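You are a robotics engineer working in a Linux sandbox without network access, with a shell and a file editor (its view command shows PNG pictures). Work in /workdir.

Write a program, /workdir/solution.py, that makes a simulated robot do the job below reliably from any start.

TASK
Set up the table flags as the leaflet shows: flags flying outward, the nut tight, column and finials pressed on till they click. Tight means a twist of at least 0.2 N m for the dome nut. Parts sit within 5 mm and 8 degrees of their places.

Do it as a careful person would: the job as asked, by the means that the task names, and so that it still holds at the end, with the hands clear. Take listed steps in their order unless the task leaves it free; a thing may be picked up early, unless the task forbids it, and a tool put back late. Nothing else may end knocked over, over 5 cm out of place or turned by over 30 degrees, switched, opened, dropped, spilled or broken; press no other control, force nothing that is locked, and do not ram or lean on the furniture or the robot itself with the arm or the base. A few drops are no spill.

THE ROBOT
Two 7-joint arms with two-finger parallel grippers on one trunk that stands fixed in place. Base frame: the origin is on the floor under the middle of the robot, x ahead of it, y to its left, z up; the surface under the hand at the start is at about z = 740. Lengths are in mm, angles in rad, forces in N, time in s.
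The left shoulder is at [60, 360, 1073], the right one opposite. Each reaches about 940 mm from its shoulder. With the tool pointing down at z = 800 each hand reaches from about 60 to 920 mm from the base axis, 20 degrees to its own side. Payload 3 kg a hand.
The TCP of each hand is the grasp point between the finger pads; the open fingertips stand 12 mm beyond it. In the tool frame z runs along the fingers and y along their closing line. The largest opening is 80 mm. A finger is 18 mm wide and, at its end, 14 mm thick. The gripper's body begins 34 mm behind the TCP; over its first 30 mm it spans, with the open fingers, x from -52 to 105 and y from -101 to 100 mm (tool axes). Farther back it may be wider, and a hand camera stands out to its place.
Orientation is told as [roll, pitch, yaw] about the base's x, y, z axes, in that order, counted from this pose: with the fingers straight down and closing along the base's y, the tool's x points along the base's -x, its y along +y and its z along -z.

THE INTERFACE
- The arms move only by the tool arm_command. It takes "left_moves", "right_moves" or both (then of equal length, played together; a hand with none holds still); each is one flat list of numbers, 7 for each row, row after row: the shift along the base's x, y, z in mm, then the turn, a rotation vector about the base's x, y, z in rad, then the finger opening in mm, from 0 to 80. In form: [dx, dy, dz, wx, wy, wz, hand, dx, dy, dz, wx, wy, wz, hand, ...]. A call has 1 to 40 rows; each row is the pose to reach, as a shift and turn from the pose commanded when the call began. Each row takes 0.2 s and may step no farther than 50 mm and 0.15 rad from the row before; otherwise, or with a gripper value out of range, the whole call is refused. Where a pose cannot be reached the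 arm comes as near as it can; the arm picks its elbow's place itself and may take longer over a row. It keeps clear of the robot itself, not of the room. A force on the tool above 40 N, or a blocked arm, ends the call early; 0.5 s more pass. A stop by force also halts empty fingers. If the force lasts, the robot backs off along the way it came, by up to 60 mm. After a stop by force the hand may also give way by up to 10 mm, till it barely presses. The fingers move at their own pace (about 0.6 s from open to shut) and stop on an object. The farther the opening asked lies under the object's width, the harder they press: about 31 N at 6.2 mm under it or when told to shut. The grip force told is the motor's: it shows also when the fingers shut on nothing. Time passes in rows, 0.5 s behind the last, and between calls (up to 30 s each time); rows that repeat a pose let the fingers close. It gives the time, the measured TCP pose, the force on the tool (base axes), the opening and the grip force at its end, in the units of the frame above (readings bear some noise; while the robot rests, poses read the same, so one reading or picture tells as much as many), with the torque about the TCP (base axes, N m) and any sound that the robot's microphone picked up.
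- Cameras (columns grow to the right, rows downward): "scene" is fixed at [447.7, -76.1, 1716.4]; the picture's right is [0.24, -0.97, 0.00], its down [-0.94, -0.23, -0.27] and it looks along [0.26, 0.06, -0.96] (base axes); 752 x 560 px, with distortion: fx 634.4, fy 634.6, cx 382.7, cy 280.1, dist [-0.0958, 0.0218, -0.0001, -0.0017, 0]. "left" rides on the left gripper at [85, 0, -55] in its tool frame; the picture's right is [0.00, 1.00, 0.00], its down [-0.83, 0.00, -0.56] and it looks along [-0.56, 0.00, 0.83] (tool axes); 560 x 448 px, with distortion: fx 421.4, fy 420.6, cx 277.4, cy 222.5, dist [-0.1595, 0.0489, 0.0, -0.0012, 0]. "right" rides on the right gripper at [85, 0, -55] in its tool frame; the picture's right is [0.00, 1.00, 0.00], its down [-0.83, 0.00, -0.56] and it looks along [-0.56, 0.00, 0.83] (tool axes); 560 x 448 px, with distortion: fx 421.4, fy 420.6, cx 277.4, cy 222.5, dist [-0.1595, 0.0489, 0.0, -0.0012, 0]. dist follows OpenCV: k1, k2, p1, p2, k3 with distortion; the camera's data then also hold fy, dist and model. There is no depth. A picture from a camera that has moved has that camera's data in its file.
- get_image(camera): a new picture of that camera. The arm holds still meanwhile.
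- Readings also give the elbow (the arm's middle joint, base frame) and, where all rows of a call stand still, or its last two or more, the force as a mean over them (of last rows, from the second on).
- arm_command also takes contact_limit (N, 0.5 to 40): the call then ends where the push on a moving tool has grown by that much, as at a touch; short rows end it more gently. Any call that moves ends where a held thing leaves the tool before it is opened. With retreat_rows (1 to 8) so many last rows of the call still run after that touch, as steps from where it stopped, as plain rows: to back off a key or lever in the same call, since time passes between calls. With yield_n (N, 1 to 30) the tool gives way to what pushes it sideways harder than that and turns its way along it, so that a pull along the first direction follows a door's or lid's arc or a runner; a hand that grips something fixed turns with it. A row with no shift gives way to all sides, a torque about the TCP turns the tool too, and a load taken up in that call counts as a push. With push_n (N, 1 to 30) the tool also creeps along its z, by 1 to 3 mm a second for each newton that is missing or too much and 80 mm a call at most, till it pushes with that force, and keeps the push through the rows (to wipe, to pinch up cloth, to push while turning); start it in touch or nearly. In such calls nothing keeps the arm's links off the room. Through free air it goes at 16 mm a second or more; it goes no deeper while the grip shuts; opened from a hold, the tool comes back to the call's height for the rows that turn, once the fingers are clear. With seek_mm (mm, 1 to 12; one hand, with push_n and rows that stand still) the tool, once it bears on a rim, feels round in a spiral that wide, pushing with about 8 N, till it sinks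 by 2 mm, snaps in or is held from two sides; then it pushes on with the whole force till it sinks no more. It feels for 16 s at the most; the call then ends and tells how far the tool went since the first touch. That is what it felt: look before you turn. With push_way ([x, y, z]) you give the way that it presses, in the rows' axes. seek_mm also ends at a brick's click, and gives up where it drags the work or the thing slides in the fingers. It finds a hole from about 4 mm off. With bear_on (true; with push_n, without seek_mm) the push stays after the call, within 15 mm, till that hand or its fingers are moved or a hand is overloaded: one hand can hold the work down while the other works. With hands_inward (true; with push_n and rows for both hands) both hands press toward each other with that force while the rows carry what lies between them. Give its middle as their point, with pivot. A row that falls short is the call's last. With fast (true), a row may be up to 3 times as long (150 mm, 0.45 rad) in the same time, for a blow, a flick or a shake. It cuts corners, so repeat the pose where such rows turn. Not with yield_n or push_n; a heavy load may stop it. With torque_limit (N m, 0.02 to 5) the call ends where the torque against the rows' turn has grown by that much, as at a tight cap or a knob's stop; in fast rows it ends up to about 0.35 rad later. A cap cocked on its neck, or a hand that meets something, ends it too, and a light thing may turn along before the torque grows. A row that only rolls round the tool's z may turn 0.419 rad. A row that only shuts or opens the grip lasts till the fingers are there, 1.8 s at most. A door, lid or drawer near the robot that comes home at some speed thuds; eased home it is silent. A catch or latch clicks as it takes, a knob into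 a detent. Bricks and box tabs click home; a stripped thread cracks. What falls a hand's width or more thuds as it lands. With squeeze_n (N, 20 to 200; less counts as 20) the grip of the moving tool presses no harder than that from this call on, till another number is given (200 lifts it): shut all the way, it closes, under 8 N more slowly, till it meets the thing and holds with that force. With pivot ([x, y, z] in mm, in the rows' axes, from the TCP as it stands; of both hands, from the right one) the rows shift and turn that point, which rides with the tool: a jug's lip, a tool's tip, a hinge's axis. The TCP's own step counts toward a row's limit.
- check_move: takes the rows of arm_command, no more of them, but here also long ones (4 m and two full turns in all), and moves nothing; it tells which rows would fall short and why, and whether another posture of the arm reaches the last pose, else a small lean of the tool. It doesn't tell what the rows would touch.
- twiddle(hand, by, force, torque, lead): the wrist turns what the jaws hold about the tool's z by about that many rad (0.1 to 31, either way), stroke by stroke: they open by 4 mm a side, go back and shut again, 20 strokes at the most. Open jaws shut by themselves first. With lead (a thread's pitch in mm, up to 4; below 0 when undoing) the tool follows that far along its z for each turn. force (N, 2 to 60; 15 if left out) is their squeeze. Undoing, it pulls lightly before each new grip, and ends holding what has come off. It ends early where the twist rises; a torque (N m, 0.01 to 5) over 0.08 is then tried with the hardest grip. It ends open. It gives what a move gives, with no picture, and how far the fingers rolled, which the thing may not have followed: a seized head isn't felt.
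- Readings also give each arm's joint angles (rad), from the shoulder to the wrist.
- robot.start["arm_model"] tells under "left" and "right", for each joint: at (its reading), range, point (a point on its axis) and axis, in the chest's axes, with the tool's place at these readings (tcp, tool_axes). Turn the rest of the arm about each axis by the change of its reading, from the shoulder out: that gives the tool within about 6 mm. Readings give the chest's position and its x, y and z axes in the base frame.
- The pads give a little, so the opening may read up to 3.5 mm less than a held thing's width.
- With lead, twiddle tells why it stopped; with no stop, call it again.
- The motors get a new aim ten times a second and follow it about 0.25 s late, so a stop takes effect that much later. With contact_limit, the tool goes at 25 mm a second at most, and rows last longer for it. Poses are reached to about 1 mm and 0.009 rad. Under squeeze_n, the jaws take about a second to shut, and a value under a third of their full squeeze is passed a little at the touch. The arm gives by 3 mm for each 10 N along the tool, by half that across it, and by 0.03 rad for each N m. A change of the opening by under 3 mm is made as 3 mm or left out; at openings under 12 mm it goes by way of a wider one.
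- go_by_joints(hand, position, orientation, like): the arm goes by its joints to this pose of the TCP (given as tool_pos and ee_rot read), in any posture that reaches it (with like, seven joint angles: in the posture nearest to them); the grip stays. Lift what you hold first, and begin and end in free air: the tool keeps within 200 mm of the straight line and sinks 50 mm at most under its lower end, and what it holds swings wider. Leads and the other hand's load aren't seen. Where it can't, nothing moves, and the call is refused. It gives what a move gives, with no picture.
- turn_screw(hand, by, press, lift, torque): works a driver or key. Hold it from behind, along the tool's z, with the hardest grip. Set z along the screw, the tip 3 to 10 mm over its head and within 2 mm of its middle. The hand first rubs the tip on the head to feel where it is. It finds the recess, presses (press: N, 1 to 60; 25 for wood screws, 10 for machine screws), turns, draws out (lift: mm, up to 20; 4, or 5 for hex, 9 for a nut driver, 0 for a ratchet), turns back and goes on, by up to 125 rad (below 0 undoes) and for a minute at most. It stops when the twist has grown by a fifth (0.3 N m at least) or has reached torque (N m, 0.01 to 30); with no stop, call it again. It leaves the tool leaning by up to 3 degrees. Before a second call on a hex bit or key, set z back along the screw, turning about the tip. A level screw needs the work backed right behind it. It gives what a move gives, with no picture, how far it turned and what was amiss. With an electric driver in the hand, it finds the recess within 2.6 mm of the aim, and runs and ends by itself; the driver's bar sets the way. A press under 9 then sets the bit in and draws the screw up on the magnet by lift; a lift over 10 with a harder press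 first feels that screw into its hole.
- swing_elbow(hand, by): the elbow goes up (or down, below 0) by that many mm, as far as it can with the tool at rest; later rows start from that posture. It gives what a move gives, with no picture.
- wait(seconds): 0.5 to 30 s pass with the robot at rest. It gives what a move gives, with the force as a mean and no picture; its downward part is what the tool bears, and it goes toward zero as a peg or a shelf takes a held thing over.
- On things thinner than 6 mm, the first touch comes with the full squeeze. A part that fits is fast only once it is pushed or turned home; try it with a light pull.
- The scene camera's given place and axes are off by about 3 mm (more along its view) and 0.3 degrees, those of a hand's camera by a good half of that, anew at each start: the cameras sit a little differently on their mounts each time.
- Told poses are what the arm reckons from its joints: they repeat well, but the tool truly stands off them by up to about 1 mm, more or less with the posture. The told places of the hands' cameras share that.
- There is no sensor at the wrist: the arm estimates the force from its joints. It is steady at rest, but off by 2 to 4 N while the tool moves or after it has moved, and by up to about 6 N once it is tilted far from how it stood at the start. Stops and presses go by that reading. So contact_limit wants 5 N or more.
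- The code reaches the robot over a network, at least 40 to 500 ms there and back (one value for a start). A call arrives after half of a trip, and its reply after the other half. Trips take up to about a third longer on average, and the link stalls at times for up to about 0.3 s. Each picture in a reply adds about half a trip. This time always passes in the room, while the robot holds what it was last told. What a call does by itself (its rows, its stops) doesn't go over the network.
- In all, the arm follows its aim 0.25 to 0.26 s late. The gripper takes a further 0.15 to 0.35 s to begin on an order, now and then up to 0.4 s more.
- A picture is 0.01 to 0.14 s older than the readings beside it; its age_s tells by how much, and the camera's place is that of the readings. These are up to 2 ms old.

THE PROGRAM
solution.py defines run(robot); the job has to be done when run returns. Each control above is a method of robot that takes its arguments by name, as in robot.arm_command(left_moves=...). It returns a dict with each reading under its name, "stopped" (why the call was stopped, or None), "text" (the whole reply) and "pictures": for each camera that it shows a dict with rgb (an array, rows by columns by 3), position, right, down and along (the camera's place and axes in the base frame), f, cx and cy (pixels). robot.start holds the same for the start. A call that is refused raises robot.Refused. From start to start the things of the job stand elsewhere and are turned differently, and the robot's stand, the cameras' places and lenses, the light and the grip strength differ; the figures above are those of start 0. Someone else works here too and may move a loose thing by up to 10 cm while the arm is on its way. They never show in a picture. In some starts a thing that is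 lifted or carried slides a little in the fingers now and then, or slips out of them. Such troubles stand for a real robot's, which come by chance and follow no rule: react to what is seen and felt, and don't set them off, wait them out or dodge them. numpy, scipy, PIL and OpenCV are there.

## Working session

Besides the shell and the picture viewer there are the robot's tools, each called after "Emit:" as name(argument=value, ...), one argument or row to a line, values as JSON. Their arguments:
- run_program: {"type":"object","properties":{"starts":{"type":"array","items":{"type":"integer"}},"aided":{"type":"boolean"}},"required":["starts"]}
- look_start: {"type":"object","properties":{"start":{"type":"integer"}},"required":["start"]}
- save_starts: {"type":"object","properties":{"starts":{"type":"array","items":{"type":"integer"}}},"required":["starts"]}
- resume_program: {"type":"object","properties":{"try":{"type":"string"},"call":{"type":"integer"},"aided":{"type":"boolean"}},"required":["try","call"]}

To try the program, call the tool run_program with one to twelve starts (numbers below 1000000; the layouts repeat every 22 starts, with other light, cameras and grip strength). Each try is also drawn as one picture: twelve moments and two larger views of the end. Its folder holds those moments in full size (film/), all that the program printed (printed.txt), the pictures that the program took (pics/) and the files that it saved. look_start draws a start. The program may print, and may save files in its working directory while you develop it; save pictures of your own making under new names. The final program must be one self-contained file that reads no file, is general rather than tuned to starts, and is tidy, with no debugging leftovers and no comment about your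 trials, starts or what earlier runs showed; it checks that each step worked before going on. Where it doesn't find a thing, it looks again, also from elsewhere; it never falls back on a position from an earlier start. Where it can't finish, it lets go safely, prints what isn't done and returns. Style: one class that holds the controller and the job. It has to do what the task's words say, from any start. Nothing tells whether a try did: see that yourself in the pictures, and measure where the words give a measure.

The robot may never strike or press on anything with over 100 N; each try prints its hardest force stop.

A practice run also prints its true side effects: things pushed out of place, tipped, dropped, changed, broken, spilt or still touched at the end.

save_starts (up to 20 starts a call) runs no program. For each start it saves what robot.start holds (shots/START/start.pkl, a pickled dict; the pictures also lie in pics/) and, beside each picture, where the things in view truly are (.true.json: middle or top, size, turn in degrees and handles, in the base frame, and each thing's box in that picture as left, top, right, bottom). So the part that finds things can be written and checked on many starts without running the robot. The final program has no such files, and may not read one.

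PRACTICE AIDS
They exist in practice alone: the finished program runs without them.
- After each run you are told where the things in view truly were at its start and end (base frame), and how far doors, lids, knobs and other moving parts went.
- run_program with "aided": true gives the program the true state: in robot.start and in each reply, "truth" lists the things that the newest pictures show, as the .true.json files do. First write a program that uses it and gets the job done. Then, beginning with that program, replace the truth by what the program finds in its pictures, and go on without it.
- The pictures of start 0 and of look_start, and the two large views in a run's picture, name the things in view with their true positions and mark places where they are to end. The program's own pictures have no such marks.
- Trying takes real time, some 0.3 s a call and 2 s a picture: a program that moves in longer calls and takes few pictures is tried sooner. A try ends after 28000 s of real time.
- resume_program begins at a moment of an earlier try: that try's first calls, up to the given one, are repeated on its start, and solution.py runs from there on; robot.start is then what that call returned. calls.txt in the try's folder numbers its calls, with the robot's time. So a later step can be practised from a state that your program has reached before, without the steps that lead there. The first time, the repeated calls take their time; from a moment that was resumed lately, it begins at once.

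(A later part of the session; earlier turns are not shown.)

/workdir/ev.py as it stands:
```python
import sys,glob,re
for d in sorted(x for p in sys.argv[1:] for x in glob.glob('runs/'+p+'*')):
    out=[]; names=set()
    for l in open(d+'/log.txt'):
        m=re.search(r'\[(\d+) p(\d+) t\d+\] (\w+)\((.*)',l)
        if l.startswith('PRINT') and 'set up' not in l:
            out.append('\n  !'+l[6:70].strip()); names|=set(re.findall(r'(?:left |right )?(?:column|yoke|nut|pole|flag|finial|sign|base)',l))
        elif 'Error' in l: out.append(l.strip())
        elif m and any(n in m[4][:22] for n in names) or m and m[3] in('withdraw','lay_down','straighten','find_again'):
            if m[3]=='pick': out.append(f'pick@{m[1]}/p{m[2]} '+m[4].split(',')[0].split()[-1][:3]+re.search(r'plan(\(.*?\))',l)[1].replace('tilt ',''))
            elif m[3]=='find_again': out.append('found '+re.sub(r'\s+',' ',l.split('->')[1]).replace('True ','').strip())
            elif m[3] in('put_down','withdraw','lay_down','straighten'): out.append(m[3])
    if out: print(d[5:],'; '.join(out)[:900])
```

Emit:
run_program(
  starts=[112,116,124,20,21,115,118,125,121,113],
  aided=true,
)

```text
start 112: the program ran to its end; ended at 1093 s after 374 calls; force stops 0; side effects: none; picture: runs/034_start112/film.png
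truly, at the start (base frame, mm): flag stand base middle [774.0, -83.0, 756.0], turned 19.0 degrees; two socket yoke middle [622.0, -8.0, 760.0], turned -95.0 degrees; flag pole middle [836.0, 132.0, 847.0], turned -51.0 degrees; blue flag middle [761.0, 138.0, 789.0], turned 129.0 degrees; flag pole middle [826.0, -284.0, 847.0], turned -110.0 degrees; red flag middle [759.0, -310.0, 789.0], turned -110.0 degrees; welcome sign middle [727.0, 105.0, 770.0], turned -51.0 degrees; square column middle [606.0, 107.0, 773.0], turned 114.0 degrees; dome nut middle [635.0, -332.0, 750.0], turned -26.0 degrees; spear finial middle [581.0, -41.0, 755.0], turned -129.0 degrees; spear finial middle [585.0, -172.0, 755.0], turned -164.0 degrees; flag holder middle [767.0, 138.0, 763.0], turned -51.0 degrees; flag holder middle [765.0, -307.0, 763.0], turned -110.0 degrees
truly, at the end (base frame, mm): flag stand base middle [692.0, -85.0, 756.0], turned -121.0 degrees; two socket yoke middle [702.0, -91.0, 824.0], turned -121.0 degrees; flag pole middle [736.0, -35.0, 902.0], turned -37.0 degrees; blue flag middle [761.0, 138.0, 789.0], turned 129.0 degrees; flag pole middle [947.0, -371.0, 747.0], turned -170.0 degrees; red flag middle [759.0, -310.0, 789.0], turned -110.0 degrees; welcome sign middle [727.0, 105.0, 770.0], turned -51.0 degrees; square column middle [702.0, -91.0, 791.0], turned 59.0 degrees; dome nut middle [702.0, -91.0, 825.0], turned 23.0 degrees; spear finial middle [581.0, -41.0, 755.0], turned -129.0 degrees; spear finial middle [585.0, -172.0, 755.0], turned -164.0 degrees
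the right pole slipped out of the fingers
no hand can move the right pole
no hand can move the right pole
no hand can move the right pole
no hand can move the right pole
no hand can move the right pole
Not done: the right pole is not fitted, the left flag is not fitted, the right flag is not fitted, the left finial is not fitted, the right finial is not fitted, the sign is not fitted

start 116: the program ran to its end; ended at 1152 s after 494 calls; force stops 0; side effects: none; picture: runs/034_start116/film.png
truly, at the start (base frame, mm): flag stand base middle [756.0, 25.0, 756.0], turned -98.0 degrees; two socket yoke middle [613.0, 41.0, 760.0], turned -44.0 degrees; flag pole middle [779.0, 203.0, 847.0], turned -108.0 degrees; blue flag middle [744.0, 269.0, 789.0], turned 72.0 degrees; flag pole middle [699.0, -145.0, 847.0], turned -104.0 degrees; red flag middle [635.0, -178.0, 789.0], turned -104.0 degrees; welcome sign middle [698.0, 279.0, 770.0], turned -108.0 degrees; square column middle [545.0, 246.0, 773.0], turned 83.0 degrees; dome nut middle [594.0, 186.0, 750.0], turned -64.0 degrees; spear finial middle [596.0, 119.0, 755.0], turned 41.0 degrees; spear finial middle [585.0, 239.0, 755.0], turned -171.0 degrees; flag holder middle [641.0, -175.0, 763.0], turned -104.0 degrees
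truly, at the end (base frame, mm): flag stand base middle [729.0, 25.0, 756.0], turned -96.0 degrees; two socket yoke middle [742.0, 24.0, 824.0], turned -96.0 degrees; flag pole middle [748.0, 89.0, 902.0], turned -111.0 degrees; blue flag middle [757.0, 151.0, 930.0], turned 82.0 degrees; flag pole middle [735.0, -41.0, 902.0], turned -59.0 degrees; red flag middle [728.0, -104.0, 930.0], turned -96.0 degrees; welcome sign middle [696.0, 29.0, 776.0], turned -96.0 degrees; square column middle [741.0, 24.0, 791.0], turned 84.0 degrees; dome nut middle [741.0, 24.0, 825.0], turned -94.0 degrees; spear finial middle [732.0, -63.0, 998.0], turned 91.0 degrees; spear finial middle [750.0, 110.0, 998.0], turned 139.0 degrees
the nut slipped out of the fingers
the right pole slipped out of the fingers
The table flags are set up.

start 124: the program ran to its end; ended at 917 s after 310 calls; force stops 0; side effects: none; picture: runs/034_start124/film.png
truly, at the start (base frame, mm): flag stand base middle [738.0, -10.0, 756.0], turned -90.0 degrees; two socket yoke middle [589.0, 23.0, 760.0], turned -80.0 degrees; flag pole middle [812.0, 155.0, 847.0], turned -111.0 degrees; blue flag middle [780.0, 224.0, 789.0], turned 69.0 degrees; flag pole middle [794.0, -195.0, 847.0], turned -94.0 degrees; red flag middle [736.0, -238.0, 789.0], turned -94.0 degrees; welcome sign middle [734.0, 236.0, 770.0], turned -111.0 degrees; square column middle [884.0, 10.0, 773.0], turned -92.0 degrees; dome nut middle [596.0, -274.0, 750.0], turned -102.0 degrees; spear finial middle [666.0, 90.0, 755.0], turned -90.0 degrees; spear finial middle [819.0, 23.0, 755.0], turned -14.0 degrees; flag holder middle [783.0, 217.0, 763.0], turned -111.0 degrees; flag holder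 middle [742.0, -234.0, 763.0], turned -94.0 degrees; thumb nut middle [655.0, 530.0, 748.0], turned 180.0 degrees
truly, at the end (base frame, mm): flag stand base middle [711.0, -27.0, 756.0], turned -90.0 degrees; two socket yoke middle [723.0, -27.0, 824.0], turned -90.0 degrees; flag pole middle [812.0, 155.0, 847.0], turned -111.0 degrees; blue flag middle [780.0, 224.0, 789.0], turned 69.0 degrees; flag pole middle [794.0, -195.0, 847.0], turned -94.0 degrees; red flag middle [736.0, -238.0, 789.0], turned -94.0 degrees; welcome sign middle [734.0, 236.0, 770.0], turned -111.0 degrees; square column middle [723.0, -27.0, 791.0], turned 90.0 degrees; dome nut middle [869.0, -113.0, 753.0], turned 154.0 degrees; spear finial middle [666.0, 90.0, 755.0], turned -90.0 degrees; spear finial middle [616.0, 241.0, 755.0], turned -165.0 degrees
the nut slipped out of the fingers
no hand can move the nut
no hand can move the nut
no hand can move the nut
no hand can move the nut
no hand can move the nut
Not done: the nut is not fitted, the left pole is not fitted, the right pole is not fitted, the left flag is not fitted, the right flag is not fitted, the left finial is not fitted, the right finial is not fitted, the sign is not fitted, the nut is not tight

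start 20: the program ran to its end; ended at 1135 s after 494 calls; force stops 0; side effects: none; picture: runs/034_start20/film.png
truly, at the start (base frame, mm): flag stand base middle [723.0, -62.0, 756.0], turned 141.0 degrees; two socket yoke middle [560.0, 122.0, 760.0], turned -142.0 degrees; flag pole middle [759.0, 130.0, 847.0], turned -97.0 degrees; blue flag middle [712.0, 188.0, 789.0], turned 83.0 degrees; flag pole middle [856.0, -212.0, 847.0], turned -71.0 degrees; red flag middle [820.0, -275.0, 789.0], turned -71.0 degrees; welcome sign middle [664.0, 189.0, 770.0], turned -97.0 degrees; square column middle [591.0, -277.0, 773.0], turned 68.0 degrees; dome nut middle [545.0, -214.0, 750.0], turned 106.0 degrees; spear finial middle [897.0, -60.0, 755.0], turned 12.0 degrees; spear finial middle [553.0, 24.0, 755.0], turned 53.0 degrees; flag holder middle [716.0, 183.0, 763.0], turned -97.0 degrees; thumb nut middle [655.0, 480.0, 748.0], turned 180.0 degrees; grooved post middle [775.0, 481.0, 834.0], turned -90.0 degrees; flag holder middle [823.0, -269.0, 763.0], turned -71.0 degrees
truly, at the end (base frame, mm): flag stand base middle [689.0, -64.0, 756.0], turned -76.0 degrees; two socket yoke middle [701.0, -61.0, 824.0], turned -77.0 degrees; flag pole middle [686.0, 2.0, 902.0], turned -107.0 degrees; blue flag middle [672.0, 63.0, 930.0], turned 103.0 degrees; flag pole middle [717.0, -125.0, 902.0], turned -90.0 degrees; red flag middle [731.0, -186.0, 930.0], turned -77.0 degrees; welcome sign middle [657.0, -73.0, 776.0], turned -76.0 degrees; square column middle [701.0, -61.0, 791.0], turned 104.0 degrees; dome nut middle [701.0, -61.0, 825.0], turned 170.0 degrees; spear finial middle [722.0, -146.0, 998.0], turned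 126.0 degrees; spear finial middle [682.0, 24.0, 998.0], turned 43.0 degrees
the yoke slipped out of the fingers
the left flag slipped out of the fingers
The table flags are set up.

start 21: the program ran to its end; ended at 1312 s after 525 calls; force stops 0; side effects: none; picture: runs/034_start21/film.png
truly, at the start (base frame, mm): flag stand base middle [706.0, 55.0, 756.0], turned -91.0 degrees; two socket yoke middle [833.0, 133.0, 760.0], turned -60.0 degrees; flag pole middle [678.0, 209.0, 847.0], turned -117.0 degrees; blue flag middle [653.0, 280.0, 789.0], turned 63.0 degrees; flag pole middle [697.0, -149.0, 847.0], turned -99.0 degrees; red flag middle [636.0, -187.0, 789.0], turned -99.0 degrees; welcome sign middle [609.0, 297.0, 770.0], turned -117.0 degrees; square column middle [544.0, -29.0, 773.0], turned 99.0 degrees; dome nut middle [852.0, 20.0, 750.0], turned 118.0 degrees; spear finial middle [535.0, 98.0, 755.0], turned 161.0 degrees; spear finial middle [530.0, -104.0, 755.0], turned 26.0 degrees; flag holder middle [641.0, -183.0, 763.0], turned -99.0 degrees; flag holder middle [655.0, 273.0, 763.0], turned -117.0 degrees
truly, at the end (base frame, mm): flag stand base middle [690.0, 24.0, 756.0], turned -90.0 degrees; two socket yoke middle [702.0, 24.0, 824.0], turned -90.0 degrees; flag pole middle [703.0, 90.0, 902.0], turned -120.0 degrees; blue flag middle [653.0, 280.0, 789.0], turned 63.0 degrees; flag pole middle [559.0, -1.0, 747.0], turned 180.0 degrees; red flag middle [636.0, -187.0, 789.0], turned -99.0 degrees; welcome sign middle [609.0, 297.0, 770.0], turned -117.0 degrees; square column middle [702.0, 24.0, 791.0], turned 90.0 degrees; dome nut middle [702.0, 24.0, 825.0], turned 39.0 degrees;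 spear finial middle [535.0, 98.0, 755.0], turned 161.0 degrees; spear finial middle [530.0, -104.0, 755.0], turned 26.0 degrees; flag holder middle [655.0, 273.0, 763.0], turned -117.0 degrees
the nut is not where it was
the right pole slipped out of the fingers
the right arm has no free way
the right arm has no free way
the right arm has no free way
the right pole had to be laid down
the right arm has no free way
the right arm has no free way
the right pole had to be laid down
Not done: the right pole is not fitted, the left flag is not fitted, the right flag is not fitted, the left finial is not fitted, the right finial is not fitted, the sign is not fitted

start 115: the program ran to its end; ended at 1295 s after 511 calls; force stops 0; side effects: none; picture: runs/034_start115/film.png
truly, at the start (base frame, mm): flag stand base middle [776.0, -31.0, 756.0], turned -180.0 degrees; two socket yoke middle [590.0, 121.0, 760.0], turned 112.0 degrees; flag pole middle [798.0, 145.0, 847.0], turned -87.0 degrees; blue flag middle [741.0, 194.0, 789.0], turned 93.0 degrees; flag pole middle [797.0, -208.0, 847.0], turned -77.0 degrees; red flag middle [755.0, -267.0, 789.0], turned -77.0 degrees; welcome sign middle [694.0, 187.0, 770.0], turned -87.0 degrees; square column middle [893.0, 91.0, 773.0], turned 139.0 degrees; dome nut middle [603.0, -136.0, 750.0], turned 81.0 degrees; spear finial middle [899.0, 149.0, 755.0], turned 69.0 degrees; spear finial middle [541.0, -108.0, 755.0], turned 7.0 degrees; flag holder middle [746.0, 190.0, 763.0], turned -87.0 degrees; flag holder middle [759.0, -261.0, 763.0], turned -77.0 degrees; grooved post middle [775.0, 481.0, 834.0], turned -90.0 degrees
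truly, at the end (base frame, mm): flag stand base middle [692.0, -55.0, 756.0], turned -75.0 degrees; two socket yoke middle [704.0, -52.0, 824.0], turned 105.0 degrees; flag pole middle [687.0, 11.0, 902.0], turned -77.0 degrees; blue flag middle [671.0, 72.0, 930.0], turned 105.0 degrees; flag pole middle [720.0, -116.0, 902.0], turned -75.0 degrees; red flag middle [736.0, -176.0, 930.0], turned -75.0 degrees; welcome sign middle [659.0, -64.0, 776.0], turned -75.0 degrees; square column middle [703.0, -52.0, 791.0], turned -75.0 degrees; dome nut middle [703.0, -52.0, 825.0], turned 152.0 degrees; spear finial middle [682.0, 32.0, 998.0], turned 117.0 degrees; spear finial middle [726.0, -137.0, 998.0], turned -64.0 degrees
the left flag slipped out of the fingers
The table flags are set up.

start 118: the program ran to its end; ended at 1371 s after 589 calls; force stops 0; side effects: none; picture: runs/034_start118/film.png
truly, at the start (base frame, mm): flag stand base middle [739.0, -9.0, 756.0], turned 163.0 degrees; two socket yoke middle [599.0, 182.0, 760.0], turned -13.0 degrees; flag pole middle [801.0, 168.0, 847.0], turned -102.0 degrees; blue flag middle [758.0, 230.0, 789.0], turned 78.0 degrees; flag pole middle [706.0, -183.0, 847.0], turned -52.0 degrees; red flag middle [692.0, -254.0, 789.0], turned -52.0 degrees; welcome sign middle [711.0, 235.0, 770.0], turned -102.0 degrees; square column middle [826.0, 105.0, 773.0], turned 125.0 degrees; dome nut middle [540.0, 7.0, 750.0], turned 148.0 degrees; spear finial middle [570.0, 121.0, 755.0], turned 75.0 degrees; spear finial middle [644.0, -118.0, 755.0], turned 49.0 degrees; flag holder middle [693.0, -247.0, 763.0], turned -52.0 degrees; flag holder middle [762.0, 224.0, 763.0],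 turned -102.0 degrees; thumb nut middle [655.0, 530.0, 748.0], turned 180.0 degrees; grooved post middle [775.0, 531.0, 834.0], turned -90.0 degrees
truly, at the end (base frame, mm): flag stand base middle [691.0, -10.0, 756.0], turned -105.0 degrees; two socket yoke middle [702.0, -13.0, 824.0], turned -105.0 degrees; flag pole middle [720.0, 50.0, 902.0], turned -88.0 degrees; blue flag middle [736.0, 111.0, 930.0], turned 76.0 degrees; flag pole middle [685.0, -76.0, 902.0], turned -30.0 degrees; red flag middle [669.0, -137.0, 930.0], turned -105.0 degrees; welcome sign middle [658.0, 0.0, 776.0], turned -105.0 degrees; square column middle [702.0, -13.0, 791.0], turned 75.0 degrees; dome nut middle [702.0, -13.0, 825.0], turned -127.0 degrees; spear finial middle [726.0, 71.0, 998.0], turned 30.0 degrees; spear finial middle [680.0, -97.0, 998.0], turned 156.0 degrees
the nut slipped out of the fingers
the left pole slipped out of the fingers
the left arm was stopped on its way
the left flag slipped out of the fingers
The table flags are set up.

start 125: the program ran to its end; ended at 1421 s after 490 calls; force stops 0; side effects: none; picture: runs/034_start125/film.png
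truly, at the start (base frame, mm): flag stand base middle [741.0, -51.0, 756.0], turned -97.0 degrees; two socket yoke middle [555.0, 163.0, 760.0], turned 85.0 degrees; flag pole middle [765.0, 164.0, 847.0], turned -62.0 degrees; blue flag middle [693.0, 185.0, 789.0], turned 118.0 degrees; flag pole middle [691.0, -240.0, 847.0], turned -81.0 degrees; red flag middle [644.0, -295.0, 789.0], turned -81.0 degrees; welcome sign middle [654.0, 159.0, 770.0], turned -62.0 degrees; square column middle [800.0, -180.0, 773.0], turned -16.0 degrees; dome nut middle [598.0, -176.0, 750.0], turned -85.0 degrees; spear finial middle [568.0, -108.0, 755.0], turned 67.0 degrees; spear finial middle [591.0, -28.0, 755.0], turned 4.0 degrees; flag holder middle [700.0, 183.0, 763.0], turned -62.0 degrees; flag holder middle [649.0, -289.0, 763.0], turned -81.0 degrees; grooved post middle [775.0, 481.0, 834.0], turned -90.0 degrees; grooved post middle [775.0, 546.0, 834.0], turned -90.0 degrees; peg holder middle [775.0, 515.0, 760.0], turned -90.0 degrees
truly, at the end (base frame, mm): flag stand base middle [693.0, -92.0, 756.0], turned -90.0 degrees; two socket yoke middle [705.0, -92.0, 824.0], turned 90.0 degrees; flag pole middle [705.0, -27.0, 902.0], turned -74.0 degrees; blue flag middle [706.0, 36.0, 930.0], turned 89.0 degrees; flag pole middle [704.0, -158.0, 902.0], turned -75.0 degrees; red flag middle [746.0, -192.0, 756.0], turned -99.0 degrees; welcome sign middle [654.0, 159.0, 770.0], turned -62.0 degrees; square column middle [705.0, -92.0, 791.0], turned -90.0 degrees; dome nut middle [705.0, -92.0, 825.0], turned 30.0 degrees; spear finial middle [568.0, -108.0, 755.0], turned 67.0 degrees; spear finial middle [591.0, -28.0, 755.0], turned 4.0 degrees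; flag holder middle [649.0, -289.0, 763.0], turned -81.0 degrees
the base is not where it was
the right flag slipped out of the fingers
no hand can move the right flag
no hand can move the right flag
no hand can move the right flag
no hand can move the right flag
no hand can move the right flag
Not done: the right flag is not fitted, the left finial is not fitted, the right finial is not fitted, the sign is not fitted

start 121: the program ran to its end; ended at 1216 s after 528 calls; force stops 0; side effects: none; picture: runs/034_start121/film.png
truly, at the start (base frame, mm): flag stand base middle [738.0, 19.0, 756.0], turned -90.0 degrees; two socket yoke middle [575.0, 101.0, 760.0], turned 92.0 degrees; flag pole middle [736.0, 234.0, 847.0], turned -77.0 degrees; blue flag middle [671.0, 272.0, 789.0], turned 103.0 degrees; flag pole middle [814.0, -127.0, 847.0], turned -90.0 degrees; red flag middle [760.0, -174.0, 789.0], turned -90.0 degrees; welcome sign middle [627.0, 257.0, 770.0], turned -77.0 degrees; square column middle [555.0, 199.0, 773.0], turned -69.0 degrees; dome nut middle [646.0, 94.0, 750.0], turned -89.0 degrees; spear finial middle [576.0, -78.0, 755.0], turned 176.0 degrees; spear finial middle [823.0, 86.0, 755.0], turned 102.0 degrees; flag holder middle [765.0, -169.0, 763.0], turned -90.0 degrees; flag holder middle [677.0, 269.0, 763.0], turned -77.0 degrees
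truly, at the end (base frame, mm): flag stand base middle [733.0, 49.0, 756.0], turned -91.0 degrees; two socket yoke middle [744.0, 49.0, 824.0], turned 88.0 degrees; flag pole middle [747.0, 114.0, 902.0], turned -75.0 degrees; blue flag middle [749.0, 177.0, 930.0], turned 88.0 degrees; flag pole middle [743.0, -17.0, 902.0], turned -107.0 degrees; red flag middle [739.0, -79.0, 930.0], turned -94.0 degrees; welcome sign middle [698.0, 50.0, 776.0], turned -92.0 degrees; square column middle [745.0, 49.0, 791.0], turned -1.0 degrees; dome nut middle [745.0, 49.0, 825.0], turned 174.0 degrees; spear finial middle [743.0, -39.0, 998.0], turned -114.0 degrees; spear finial middle [748.0, 136.0, 998.0], turned 42.0 degrees
the left finial slipped out of the fingers
the right flag slipped out of the fingers
The table flags are set up.

start 113: the program ran to its end; ended at 1473 s after 608 calls; force stops 0; side effects: none; picture: runs/034_start113/film.png
truly, at the start (base frame, mm): flag stand base middle [818.0, 111.0, 756.0], turned -21.0 degrees; two socket yoke middle [913.0, 304.0, 760.0], turned -103.0 degrees; flag pole middle [822.0, 359.0, 847.0], turned -58.0 degrees; blue flag middle [748.0, 373.0, 789.0], turned 123.0 degrees; flag pole middle [782.0, -36.0, 847.0], turned -81.0 degrees; red flag middle [736.0, -92.0, 789.0], turned -81.0 degrees; welcome sign middle [711.0, 344.0, 770.0], turned -57.0 degrees; square column middle [621.0, 205.0, 773.0], turned -58.0 degrees; dome nut middle [610.0, 88.0, 750.0], turned 108.0 degrees; spear finial middle [675.0, 188.0, 755.0], turned -56.0 degrees; spear finial middle [614.0, 160.0, 755.0], turned -168.0 degrees; flag holder middle [740.0, -86.0, 763.0], turned -81.0 degrees; flag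 holder middle [755.0, 372.0, 763.0], turned -57.0 degrees
truly, at the end (base frame, mm): flag stand base middle [730.0, 102.0, 756.0], turned -105.0 degrees; two socket yoke middle [742.0, 99.0, 824.0], turned -106.0 degrees; flag pole middle [760.0, 162.0, 902.0], turned -44.0 degrees; blue flag middle [777.0, 222.0, 930.0], turned 74.0 degrees; flag pole middle [724.0, 35.0, 902.0], turned -103.0 degrees; red flag middle [708.0, -25.0, 930.0], turned -106.0 degrees; welcome sign middle [701.0, 285.0, 743.0], turned -58.0 degrees; square column middle [742.0, 99.0, 791.0], turned -16.0 degrees; dome nut middle [742.0, 99.0, 825.0], turned 8.0 degrees; spear finial middle [766.0, 182.0, 998.0], turned -120.0 degrees; spear finial middle [719.0, 14.0, 998.0], turned -144.0 degrees
the nut slipped out of the fingers
the nut has slid in the fingers
the sign slipped out of the fingers
no hand can move the sign
no hand can move the sign
no hand can move the sign
no hand can move the sign
no hand can move the sign
Not done: the sign is not fitted
```

```bash
cd /workdir && ls && wc -l src/*.py && cat build.sh && python3 ev.py 034 | head -120
```

```text
__pycache__
ba.py
bench.py
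build.sh
corners.txt
dev_base.py
dev_collect.py
devlib.py
devrun.py
dry.py
dry2.py
dry3.py
e1.py
e2.py
e3.py
ev.py
ev.sh
fb.py
gb.py
k1.py
k2.py
k3.py
k4.py
lay.py
leaf.py
leaflets.pkl
lg.sh
mont.py
near.py
off.py
ov.py
p1.py
p2.py
p3.py
p4.py
p5.py
pa.py
pics
prof.py
q1.py
runs
shots
slid.py
solution.py
src
src_bak1
src_bak2
src_bak3
src_bak4
start0
sub.py
sv.py
t1.py
t10.py
t11.py
t12.py
t13.py
t14.py
t15.py
t16.py
t17.py
t2.py
t3.py
t4.py
t5.py
t6.py
t7.py
t8.py
t9.py
tab.py
top.py
v
vk.py
x1.py
x2.py
x3.py
x4.py
x5.py
xdrop.py
xlib.py
yw.py
   196 src/a_head.py
   131 src/b_shapes.py
   310 src/c_vision.py
   334 src/d_room.py
   112 src/e_move.py
   246 src/f_look.py
   590 src/g_job.py
  1919 total
#!/bin/bash
cd /workdir
if [ "$1" = final ]; then (cat src/*.py; printf '\n\ndef run(robot):\n    FlagStandJob(robot).run()\n') > solution.py
else cat src/*.py devlib.py devrun.py > solution.py; fi
python3 -m py_compile solution.py && wc -l solution.py
034_start112 
  !the right pole slipped out of the fingers; found 32.8s right pole s=0.79 err [-0.5 0.9 -0.6] 0.4; 
  !no hand can move the right pole; 
  !no hand can move the right pole; 
  !no hand can move the right pole; 
  !no hand can move the right pole; 
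  !no hand can move the right pole; 
  !Not done: the right pole is not fitted, the left flag is not fit
034_start113 
  !the nut slipped out of the fingers; found 54.5s nut s=0.43 err [-0.1 0.3 -0. ] 0.3; pick@177/p36 nut(left,3.8,0); 
  !the nut has slid in the fingers; pick@195/p42 nut(left,0.1,1); put_down; pick@200/p43 nut(left,3.8,0); 
  !the sign slipped out of the fingers; found 53.1s sign s=1.00 err [-0.2 -0.3 -0. ] 0.5; 
  !no hand can move the sign; 
  !no hand can move the sign; 
  !no hand can move the sign; 
  !no hand can move the sign; 
  !no hand can move the sign; 
  !Not done: the sign is not fitted
034_start115 
  !the left flag slipped out of the fingers; found 144.5s left flag s=1.00 err [-0.1 0.6 -0.2] -0.3; pick@344/p57 fla(left,0.6,90); pick@355/p59 fla(right,14.4,10); withdraw
034_start116 
  !the nut slipped out of the fingers; found 53.9s nut s=0.42 err [0.9 0.2 0. ] 0.3; pick@146/p33 nut(left,6.0,0); 
  !the right pole slipped out of the fingers; found 57.8s right pole s=0.76 err [-1.4 -0.2 -0.6] 0.4; pick@294/p57 pol(right,1.4,90); pick@306/p59 pol(left,7.3,20); withdraw
034_start118 
  !the nut slipped out of the fingers; found 58.2s nut s=0.42 err [-0.5 -0.6 -0.9] 0.2; pick@223/p41 nut(right,4.1,0); 
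  !the left pole slipped out of the fingers; 
  !the left arm was stopped on its way; found 29.9s left pole s=0.58 err [ 0.6 -0.7 -0.1] -0.2; pick@345/p57 pol(left,4.0,10); 
  !the left flag slipped out of the fingers; found 86.8s left flag s=0.78 err [ 0.2 -1.2 0.6] -0.6; pick@436/p79 fla(left,23.1,20)
034_start121 
  !the left finial slipped out of the fingers; found 38.5s left finial s=0.82 err [-1. -0. -0.7] -0.3; pick@80/p20 fin(left,7.7,10); put_down; 
  !the right flag slipped out of the fingers; found 104.1s right flag s=0.98 err [-1.7 0.2 -0.4] -0.3; pick@369/p73 fla(right,10.5,90); put_down; pick@386/p76 fla(right,0.7,90); pick@395/p78 fla(left,17.0,20); withdraw; pick@425/p84 fin(left,4.3,0)
034_start124 
  !the nut slipped out of the fingers; found 50.3s nut s=0.40 err [-0.4 -1.9 0.1] 0.1; 
  !no hand can move the nut; 
  !no hand can move the nut; 
  !no hand can move the nut; 
  !no hand can move the nut; 
  !no hand can move the nut; 
  !Not done: the nut is not fitted, the left pole is not fitted, th
034_start125 
  !the base is not where it was; pick@72/p20 bas(right,0.7,0); put_down; 
  !the right flag slipped out of the fingers; found 115.6s right flag s=0.95 err [-0.7 -1.5 -1.6] -0.2; 
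  !no hand can move the right flag; 
  !no hand can move the right flag; 
  !no hand can move the right flag; 
  !no hand can move the right flag; 
  !no hand can move the right flag; 
  !Not done: the right flag is not fitted, the left finial is not f
034_start20 
  !the yoke slipped out of the fingers; found 42.6s yoke s=1.01 err [1.7 0.8 0.3] -0.1; pick@136/p31 yok(left,20.2,10); 
  !the left flag slipped out of the fingers; found 64.0s left flag s=0.89 err [ 1.4 -0.2 0.5] -0.1; pick@337/p64 fla(left,4.6,0)
034_start21 
  !the nut is not where it was; found 60.0s nut s=0.41 err [-0.3 -1.3 -0. ] -0.3; pick@118/p22 nut(right,16.9,32); put_down; pick@276/p38 nut(left,4.0,0); 
  !the right pole slipped out of the fingers; found 44.1s right pole s=0.72 err [-0.7 -1.2 -0.5] -0.3; pick@431/p62 pol(right,8.9,90); put_down; pick@446/p65 pol(left,8.6,90); pick@458/p67 pol(right,0.9,0); 
  !the right arm has no free way; pick@460/p67 pol(right,0.9,0); 
  !the right arm has no free way; pick@461/p67 pol(right,0.9,0); 
  !the right arm has no free way; lay_down; 
  !the right pole had to be laid down; found 56.2s right pole s=0.66 err [-0.7 -1.2 -0.6] -0.1; pick@499/p77 pol(left,0.7,90); pick@512/p79 pol(right,0.9,0); 
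  !the right arm has no free way; pick@514/p79 pol(right,0.9,0); 
  !the right arm has no free way; lay_down; 
  !the right pole had to be laid down; 
  !Not done: the right pole is not fitted, the l
```

```bash
cd /workdir && cat src/a_head.py src/b_shapes.py
```

```text
"""Sets up the table flag stand as its leaflet shows.

Lengths are in mm, angles in degrees unless a name says otherwise, and poses are 4x4 matrices
in the robot's base frame. Things are found by fitting their shapes to the edges in pictures.
"""
from collections import Counter
from contextlib import contextmanager
from functools import partial
from itertools import product
from types import SimpleNamespace as Record

import cv2
import numpy as np
from numpy.linalg import inv, norm
from scipy.spatial import KDTree
from scipy.spatial.distance import cdist
from scipy.spatial.transform import Rotation

TABLE = 740.0
HANDS = ("left", "right")
SIDE = {"left": 1, "right": -1}
OTHER = {"left": "right", "right": "left"}
UP = np.array([0.0, 0.0, 1.0])
SAME = np.eye(4)


def shift(x=0.0, y=0.0, z=0.0):
    pose = np.eye(4)
    pose[:3, 3] = x, y, z
    return pose


def turn(x=0.0, y=0.0, z=0.0):
    """The turn by a rotation vector."""
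    return motion([0, 0, 0, x, y, z])


def motion(six):
    """Poses from rows of a shift and a rotation vector."""
    six = np.asarray(six, float)
    pose = np.tile(SAME, six.shape[:-1] + (1, 1))
    pose[..., :3, :3] = Rotation.from_rotvec(six[..., 3:], degrees=True).as_matrix()
    pose[..., :3, 3] = six[..., :3]
    return pose


def rotation_vector(pose):
    return Rotation.from_matrix(pose[..., :3, :3]).as_rotvec(degrees=True)


def carry(pose, points):
    """The points as moved by a pose, or by each of a stack of poses."""
    if pose.ndim == 3:
        return points @ pose[:, :3, :3].transpose(0, 2, 1) + pose[:, None, :3, 3]
    return np.asarray(points, float) @ pose[:3, :3].T + pose[:3, 3]


def first(items):
    return items[0]


def best_of(found):
    """The best of some scores and poses."""
    return max(found, key=first, default=(0, None))


def heading(vector):
    return np.degrees(np.arctan2(vector[1], vector[0]))


def wrap(angle):
    return (angle + 180) % 360 - 180


def unit(vectors):
    return vectors / np.maximum(norm(vectors, axis=-1, keepdims=True), 1e-9)


def spread(points, count):
    """So many of the points, far apart."""
    chosen, gaps = [], norm(points - points.mean(0), axis=1)
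    for _ in range(int(count)):
        chosen.append(points[gaps.argmax()])
        gaps = np.minimum(gaps, norm(points - chosen[-1], axis=1))
    return np.array(chosen)


def grid(**spans):
    """All small motions with the named coordinates within (reach, step)."""
    axes = []
    for name in ("x", "y", "z", "rx", "ry", "rz"):
        reach, step = spans.get(name, (0, 1))
        axes.append(np.arange(-round(reach / step), round(reach / step) + 1) * float(step))
    return np.stack(np.meshgrid(*axes, indexing="ij"), -1).reshape(-1, 6)


# The hand: the tool pointing down, the camera's mount, and the straight edges of an open pad.
DOWN = turn(y=180)
MOUNT = shift(85, 0, -55) @ turn(y=-34.216) @ turn(z=90)
PAD_EDGES = np.array([[[9, 42, 9.39], [9, 48, 9.55]], [[9, 49.28, 8.5], [9, 49.36, -4]],
                      [[7, 48.34, -5.5], [-7, 48.33, -5.5]], [[-9, 47.5, -5.32], [-9, 42, -5.16]]])

# Boxes round the left hand (the right one is its mirror image) and balls round its wrist, in the tool's frame.
HAND_BOXES = np.array([[[-22, -104, -60], [22, 104, -34]], [[-32, -104, -100], [32, 104, -60]],
                       [[-52, -16, -66], [-20, 16, -34]], [[66, -18, -88], [112, 18, -40]],
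                       [[20, -18, -100], [90, 18, -60]], [[-35, 0, -150], [35, 92, -100]],
                       [[-20, -85, -126], [20, 0, -100]]], float)
WRIST_BALLS = np.array([[0, 0, z] for z in (-120, -150, -180, -210, -250)], float)
SHOULDER = {h: np.array([60.0, 360 * SIDE[h], 1073]) for h in HANDS}
UPPER_ARM, FOREARM, FOREARM_CRANK, WRIST_BACK, WRIST_ASIDE = 326.6, 392.8, 12.1, 207, 88
PARK = {h: shift(380, 360 * SIDE[h], 1090) @ DOWN for h in HANDS}
UNWIND = {h: shift(232) @ PARK[h] for h in HANDS}  # where the upper arm stands upright
UNWOUND = np.array([0, 0, 0, 2.02, 0, 1.12, 0])  # the joint angles there, in rad
SURVEY = ((510, 300, 10, 0), (510, 70, 10, 0), (790, 70, -27, 180), (790, 270, -27, 180))  # x, y, lean, yaw

# Pictures: the mix of channels in which edges are sought, the slope of a faint edge, and how a loose thing may move.
TONES = np.array([[0.33, 0.34, 0.33], [0.9, 0, -0.9], [0.5, -1, 0.5]], np.float32).T
FAINT = 0.3
ON_TABLE = (20, 20, 0.001, 0.001, 0.001, 20)

# The kit: where parts sit on the base, whose front is its -y side, and on the holders.
STEPS = ("column", "yoke", "nut", "left pole", "right pole", "left flag", "right flag", "left finial", "right finial",
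         "sign")
BASE_SEATS = {"column": shift(0, 12, 18), "yoke": shift(0, 12, 63), "nut": shift(0, 12, 75), "sign": shift(0, -34, 18)}
POLE_SEAT = shift(44.8, 0, 5.6) @ turn(y=12)  # on the yoke
COLLAR_TOP, POLE_SHOULDER = 100.0, 178.0
HOLDER_SOCKET = {h: shift(45 * SIDE[h], 48, 12) for h in HANDS}
HOLDER_PIN = {h: shift(50 * SIDE[h], -5, 12) @ turn(z=90 + 90 * SIDE[h]) for h in HANDS}
HOLDER_SLOT = shift(0, -52, 12)
PERIOD = {"column": 90, "yoke": 180, "sign": 180, "nut": 1, "finial": 1, "pole": 1}

# How each kind of part is held and put in: where it is gripped, the opening on the way to it, how far above its seat
# it can first touch, and under which height it has gone in.
HANDLING = {"base": Record(spot=(0, 12, 26), opening=26),
            "column": Record(spot=(0, 0, 31.5), opening=36, mouth=14, home=7),
            "yoke": Record(spot=(0, 0, 8), opening=36, mouth=21, home=4),
            "nut": Record(spot=(0, 0, 8), opening=41, mouth=9, home=7.5),
            "pole": Record(spot=(0, 0, 160), opening=22, mouth=34, home=15),
            "flag": Record(spot=(0, 0, 60), opening=28, mouth=90, home=15),
            "finial": Record(spot=(0, 0, 9.5), opening=29, mouth=12, home=6),
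            "sign": Record(spot=(0, 0, 35.5), opening=22, mouth=11, home=6)}
OTHER_SPOTS = {"yoke": [(1, shift(-16)), (1, shift(8))], "finial": [(4, shift(z=4.5))], "sign": [(8, shift(-31))]}
TIP_SPOTS = {"column": [(shift(z=40), [0]), (shift(z=55), [0]), (shift(z=64.5), range(0, 90, 15))],
             "nut": [(shift(z=13), [0])],
             "yoke": [(POLE_SEAT @ shift(z=27), range(0, 360, 20))], "finial": [(shift(z=19), [0])]}
PLAY = {"yoke": Record(angle=1.7, spot=(50, 0, 35), opening=36, shut=15),
        "flag": Record(angle=4, spot=(42, 0, 75), opening=76, shut=4)}  # how a part is turned back into line
TRIALS = ((0, 0), (1.3, 0), (-1.3, 0), (0, 1.3), (0, -1.3), (0, 0), (2.7, 0), (-2.7, 0), (4.4, 0), (-4.4, 0),
          (1.5, 1.5), (-1.5, -1.5), (6.3, 0), (-6.3, 0))  # along and across the pads

# Fallen parts: the turns about x and z in which they come to rest, the flat one first; where they are gripped from the
# side, how far the fingertips reach past that spot, and the shifts of the spot that do for moving them about.
RESTS = {"column": [(90, 0), (0, 0)], "yoke": [(93, 0), (45, 0), (0, 0)], "nut": [(90, 0), (126, 0), (0, 0)],
         "finial": [(91, 0), (0, 0)], "pole": [(roll, 0) for roll in (92, 88, 99, 81, 108, 72)],
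         "flag": [*product((90, -90), (-2, -20, 20)), *product((0, 30, -30, 55, -55), [0])],
         "sign": [(roll, 0) for roll in (90, 108, 72, 45, 0)]}
LEANS = [(roll, 0) for roll in (22, 45, 67, 108, 153, 180)]
ACROSS, FACES = turn(y=-90), [turn(z=180) @ turn(x=a) for a in (90, -90)]
SKEWS = (-45, -25, 25, 45)
LYING = {"column": Record(spots=[shift(z=9) @ ACROSS], reach=7, shifts=(-12, 15, 38), skews=(*SKEWS, 90)),
         "yoke": Record(spots=[POLE_SEAT @ shift(z=18) @ turn(z=a) @ ACROSS for a in (90, -90)], reach=6.5, shifts=[16],
                        skews=[90]),
         "nut": Record(spots=[shift(z=-4) @ ACROSS], reach=8, shifts=(10, 20), skews=(-25, 25, 90)),
         "pole": Record(spots=[shift(z=94) @ ACROSS], reach=5.3, shifts=(-75, -50, -25, 25, 50, 75), skews=SKEWS),
         "flag": Record(spots=[shift(70, 0, 37.5) @ face for face in FACES], reach=3, shifts=(-25, 35, 70), skews=()),
         "finial": Record(spots=[shift(z=-4) @ ACROSS], reach=5.5, shifts=(12, 24), skews=(*SKEWS, 90)),
         "sign": Record(spots=[turn(z=a) @ shift(36, 0, 18) @ face for a in (0, 180) for face in FACES], reach=2.7,
                        shifts=(36, 72), skews=SKEWS)}
THREAD, TWIST = 2190, 0.3  # the nut's turn from the top of its thread down, and the N m that it is tightened with
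BRUSH = -3  # the least gap to plan with, as the arm is a little slimmer than its boxes and balls
LOW = TABLE + 64  # the tool stays under this height with the base


class Mishap(Exception):
    """A step went wrong, and the table has to be looked at again."""


class FlagStandJob:
    """The controller of the two arms and the job that they do."""

    def __init__(self, robot):
        self.robot = robot
        self.opening = {h: 80.0 for h in HANDS}
        self.offset = {h: np.zeros(3) for h in HANDS}  # from told tool places to those of the cameras
        self.mount = {h: MOUNT for h in HANDS}
        self.held = {h: None for h in HANDS}
        self.tool, self.table_colour = {}, {}
        self.things = self.make_things()
        self.corner = None  # of the table, at the front right
        self.site = None  # where the base is to stand
        self.giver = None  # the hand that holds a part out to the other, with the points that it takes up
        self.balked = []  # poses of the tool that a touch kept it from
        self.turned, self.tight = 0, False  # the nut
        self.sweeps = 0
        self.reading, self.heard, self.idle = None, "", 0.0
        self.note(robot.start)
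    # ------------------------------------------------------------------ shapes

    @staticmethod
    def solid(rings, pose=SAME, colour=None):
        """A convex solid through a stack of rings of points, with its faces and edges."""
        rings = carry(pose, rings)
        levels, n = rings.shape[:2]
        corners = rings.reshape(-1, 3)
        sides = list(product(range(levels - 1), range(n)))
        quads = [(k * n + i, k * n + (i + 1) % n, (k + 1) * n + (i + 1) % n, (k + 1) * n + i) for k, i in sides]
        quads += [tuple(k * n + j * n // 4 + n // 8 for j in range(4)) for k in (0, levels - 1)]
        quads = corners[np.array(quads)]
        normals = unit(np.cross(quads[:, 2] - quads[:, 0], quads[:, 3] - quads[:, 1]))
        normals *= np.sign(((quads[:, 0] - corners.mean(0)) * normals).sum(1))[:, None]
        edges = [(k * n + i, (k + 1) * n + i, k * n + i, k * n + (i - 1) % n) for k, i in sides]
        edges += [(k * n + i, k * n + (i + 1) % n, (k - 1) * n + i if k else len(sides),
                   k * n + i if k < levels - 1 else len(sides) + 1) for k, i in product(range(levels), range(n))]
        edges = np.array(edges)
        return Record(corners=corners, quads=quads, normals=normals, levels=(normals * quads[:, 0]).sum(1),
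                      edges=edges, sharp=(normals[edges[:, 2]] * normals[edges[:, 3]]).sum(1) < 0.8,
                      middle=corners.mean(0), radius=norm(corners - corners.mean(0), axis=1).max(), colour=colour)

    def block(self, levels, pose=SAME, colour=None):
        """A stack of rectangles, each given as (z, half length, half width)."""
        return self.solid([[(a, b, z), (-a, b, z), (-a, -b, z), (a, -b, z)] for z, a, b in levels], pose, colour)

    def lathe(self, levels, pose=SAME, colour=None):
        """A stack of circles, each given as (z, radius)."""
        a = np.radians(np.arange(0, 360, 15))
        return self.solid([np.c_[r * np.cos(a), r * np.sin(a), np.full(len(a), z)] for z, r in levels], pose, colour)

    def plate(self, levels, x, y, colour):
        """A stack of rectangles with round corners about (x, y) and its mirror images, each given as (z, radius)."""
        a = np.radians(np.concatenate([np.linspace(0, 90, 6) + 90 * k for k in range(4)]))
        centres = np.repeat([(x, y, 0), (-x, y, 0), (-x, -y, 0), (x, -y, 0)], 6, 0)
        return self.solid([centres + np.c_[r * np.cos(a), r * np.sin(a), np.full(len(a), z)] for z, r in levels],
                          colour=colour)

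    @staticmethod
    def skin(solid, gap):
        """Points spread over a solid's surface."""
        points = [solid.corners]
        for a, b, c, d in solid.quads:
            u = np.linspace(0, 1, int(norm(b - a) / gap) + 2)[:, None, None]
            v = np.linspace(0, 1, int(norm(d - a) / gap) + 2)[None, :, None]
            points.append(((a + u * (b - a)) * (1 - v) + (d + u * (c - d)) * v).reshape(-1, 3))
        points = np.concatenate(points)
        return points[np.unique(np.round(points / (0.6 * gap)), axis=0, return_index=True)[1]]

    def make_things(self):
        block, lathe = self.block, self.lathe
        socket = [turn(z=a) @ shift(44, 0, 1.7) @ turn(y=12) for a in (0, 180)]
        shapes = {
            "base": [self.plate([(0, 8), (16.6, 8), (17.6, 7.6), (18, 6.6)], 77, 42, "grey"),
                     block([(0, 5, 5), (12.4, 5, 5), (14, 3.7, 3.7)], BASE_SEATS["column"])]
                    + [block([(0, 44.9, 1.9), (7, 44.9, 1.9), (10.5, 44.9, 0.9)], BASE_SEATS["sign"] @ shift(y=y), "gold")
                       for y in (-5.4, 5.4)]
                    + [block([(0, 1.9, 3.5), (7, 1.9, 3.5), (10.5, 0.9, 3.5)], BASE_SEATS["sign"] @ shift(x))
                       for x in (-42.8, 42.8)],
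            "column": [block([(0, 9.8, 9.8), (44.6, 9.8, 9.8)]),
                       block([(44.6, 5, 5), (53.9, 5, 5), (55.8, 3.5, 3.5)], colour="silver"),
                       lathe([(55.8, 2.9), (64.5, 2.9), (66, 2)], colour="silver")],
            "yoke": [block([(0, 37.7, 10), (11.5, 37.7, 10)], colour="gold"), block([(11, 5.2, 5.2), (11.55, 5.2, 5.2)])]
                    + [lathe([(0, 8.4), (37.6, 8.4)], pose, "gold") for pose in socket],
            "nut": [lathe([(0, 13.1), (11.7, 13.1)]), lathe([(11.7, 13.1), (18, 8.5), (19.6, 1)], colour="silver")],
            "sign": [block([(0, 40, 3), (36, 40, 3)], colour="pale")],
            "leaflet": [block([(0, 210, 96.5), (265, 210, 1)])]}
        for hand, colour in zip(HANDS, ("blue", "red")):
            shapes[hand + " finial"] = [lathe([(0, 6.9), (12.4, 6.9), (14.5, 4.5)], colour="gold"),
                                        lathe([(14.5, 4.5), (19.3, 6.7), (31.3, 0.8)], colour="gold")]
            shapes[hand + " pole"] = [lathe([(88, 6.5), (COLLAR_TOP, 6.5)], colour="gold"),
                                      lathe([(0, 3), (POLE_SHOULDER, 3)], colour="silver"),
                                      lathe([(POLE_SHOULDER, 2), (189.6, 2)])]
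            shapes[hand + " flag"] = [lathe([(0, 6), (75, 6)], colour=colour),
                                      block([(0, 55, 1.5), (75, 55, 1.5)], shift(61), colour)]
            shapes[hand + " holder"] = [block([(0, 75, 70), (12, 75, 70)], colour="beech"),
                                        lathe([(0, 9), (24, 9)], HOLDER_SOCKET[hand]),
                                        lathe([(0, 2.5), (35, 2.5)], HOLDER_PIN[hand])]
        shapes["left holder"] += [block([(0, 30, 2.5), (10, 30, 2.5)], HOLDER_SLOT @ shift(y=y)) for y in (-6, 6)]
        shapes["nut"][0].sharp[:24:2] = True  # its knurl
        things = {}
        for name, solids in shapes.items():
            skins = [self.skin(s, np.clip(s.radius / 12, 3, 14)) for s in solids]
            points = np.concatenate([self.skin(s, np.clip(s.radius / 9, 6, 18)) for s in solids])
            middle = (points.min(0) + points.max(0)) / 2
            boxes = np.array([(s.corners.min(0), s.corners.max(0)) for s in solids])
            marks = [(s.colour, s.middle + (0.85 if s.radius > 50 else 0.6) * (spread(skin, 4 + s.radius // 8) - s.middle))
                     for s, skin in zip(solids, skins) if s.colour]
            kind = name.split()[-1]
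            things[name] = Record(name=name, kind=kind, solids=solids, boxes=boxes, points=points, marks=marks,
                                  middle=middle, radius=norm(points - middle, axis=1).max(), period=PERIOD.get(kind, 360),
                                  enough={"column": 0.13, "nut": 0.13, "pole": 0.2}.get(kind, 0.25),
                                  pose=None, score=0, on=None, grip=None, taken=None, fitted=False, lost_at=None,
                                  tries=0, moves=0, nudges=0)
        things["leaflet"].marks = [("pale", grid(x=(200, 40))[:, :3] + [0, -92, 12])]
        things["sign"].marks = [(colour, grid(x=(32, 8))[:, :3] + z * UP)
                                for colour, z in (("blue", 4.5), ("pale", 13), ("pale", 32))]
        return things

    @staticmethod
    def hidden(solids, points, eye):
        """Which of the points the solids hide from the eye."""
        result = np.zeros(len(points), bool)
        rays = unit(points - eye)
        for solid in solids:
            near = ~result & (norm(np.cross(rays, solid.middle - eye), axis=1) < solid.radius)
            if near.any():
                a = points[near] @ solid.normals.T - solid.levels + 0.04
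                b = eye @ solid.normals.T - solid.levels + 0.04
                t = a / np.where(a == b, 1e-9, a - b)
                result[near] = ~((a > 0) & (b > 0)).any(1) & (np.where(a > 0, t, 0).max(1) < np.where(b > 0, t, 1).min(1))
        return result

    def outline(self, solids, eye, gap):
        """Points on the edges that show from the eye, with their directions and weights."""
        starts, spans = [], []
        for solid in solids:
            front = solid.normals @ eye > solid.levels
            one, other = front[solid.edges[:, 2]], front[solid.edges[:, 3]]
            edges = solid.edges[(one != other) | (solid.sharp & one)]
            starts.append(solid.corners[edges[:, 0]])
            spans.append(solid.corners[edges[:, 1]] - starts[-1])
        starts, spans = np.concatenate(starts), np.concatenate(spans)
        seen = norm(np.cross(spans, unit(starts - eye)), axis=1) / gap
        counts = np.maximum(1, np.round(seen)).astype(int)
        edge = np.repeat(np.arange(len(counts)), counts)
        along = (np.arange(len(edge)) - (np.cumsum(counts) - counts)[edge] + 0.5) / counts[edge]
        points = starts[edge] + spans[edge] * along[:, None]
        keep = ~self.hidden(solids, points, eye)
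        return points[keep], unit(spans)[edge][keep], (seen / counts)[edge][keep]
```

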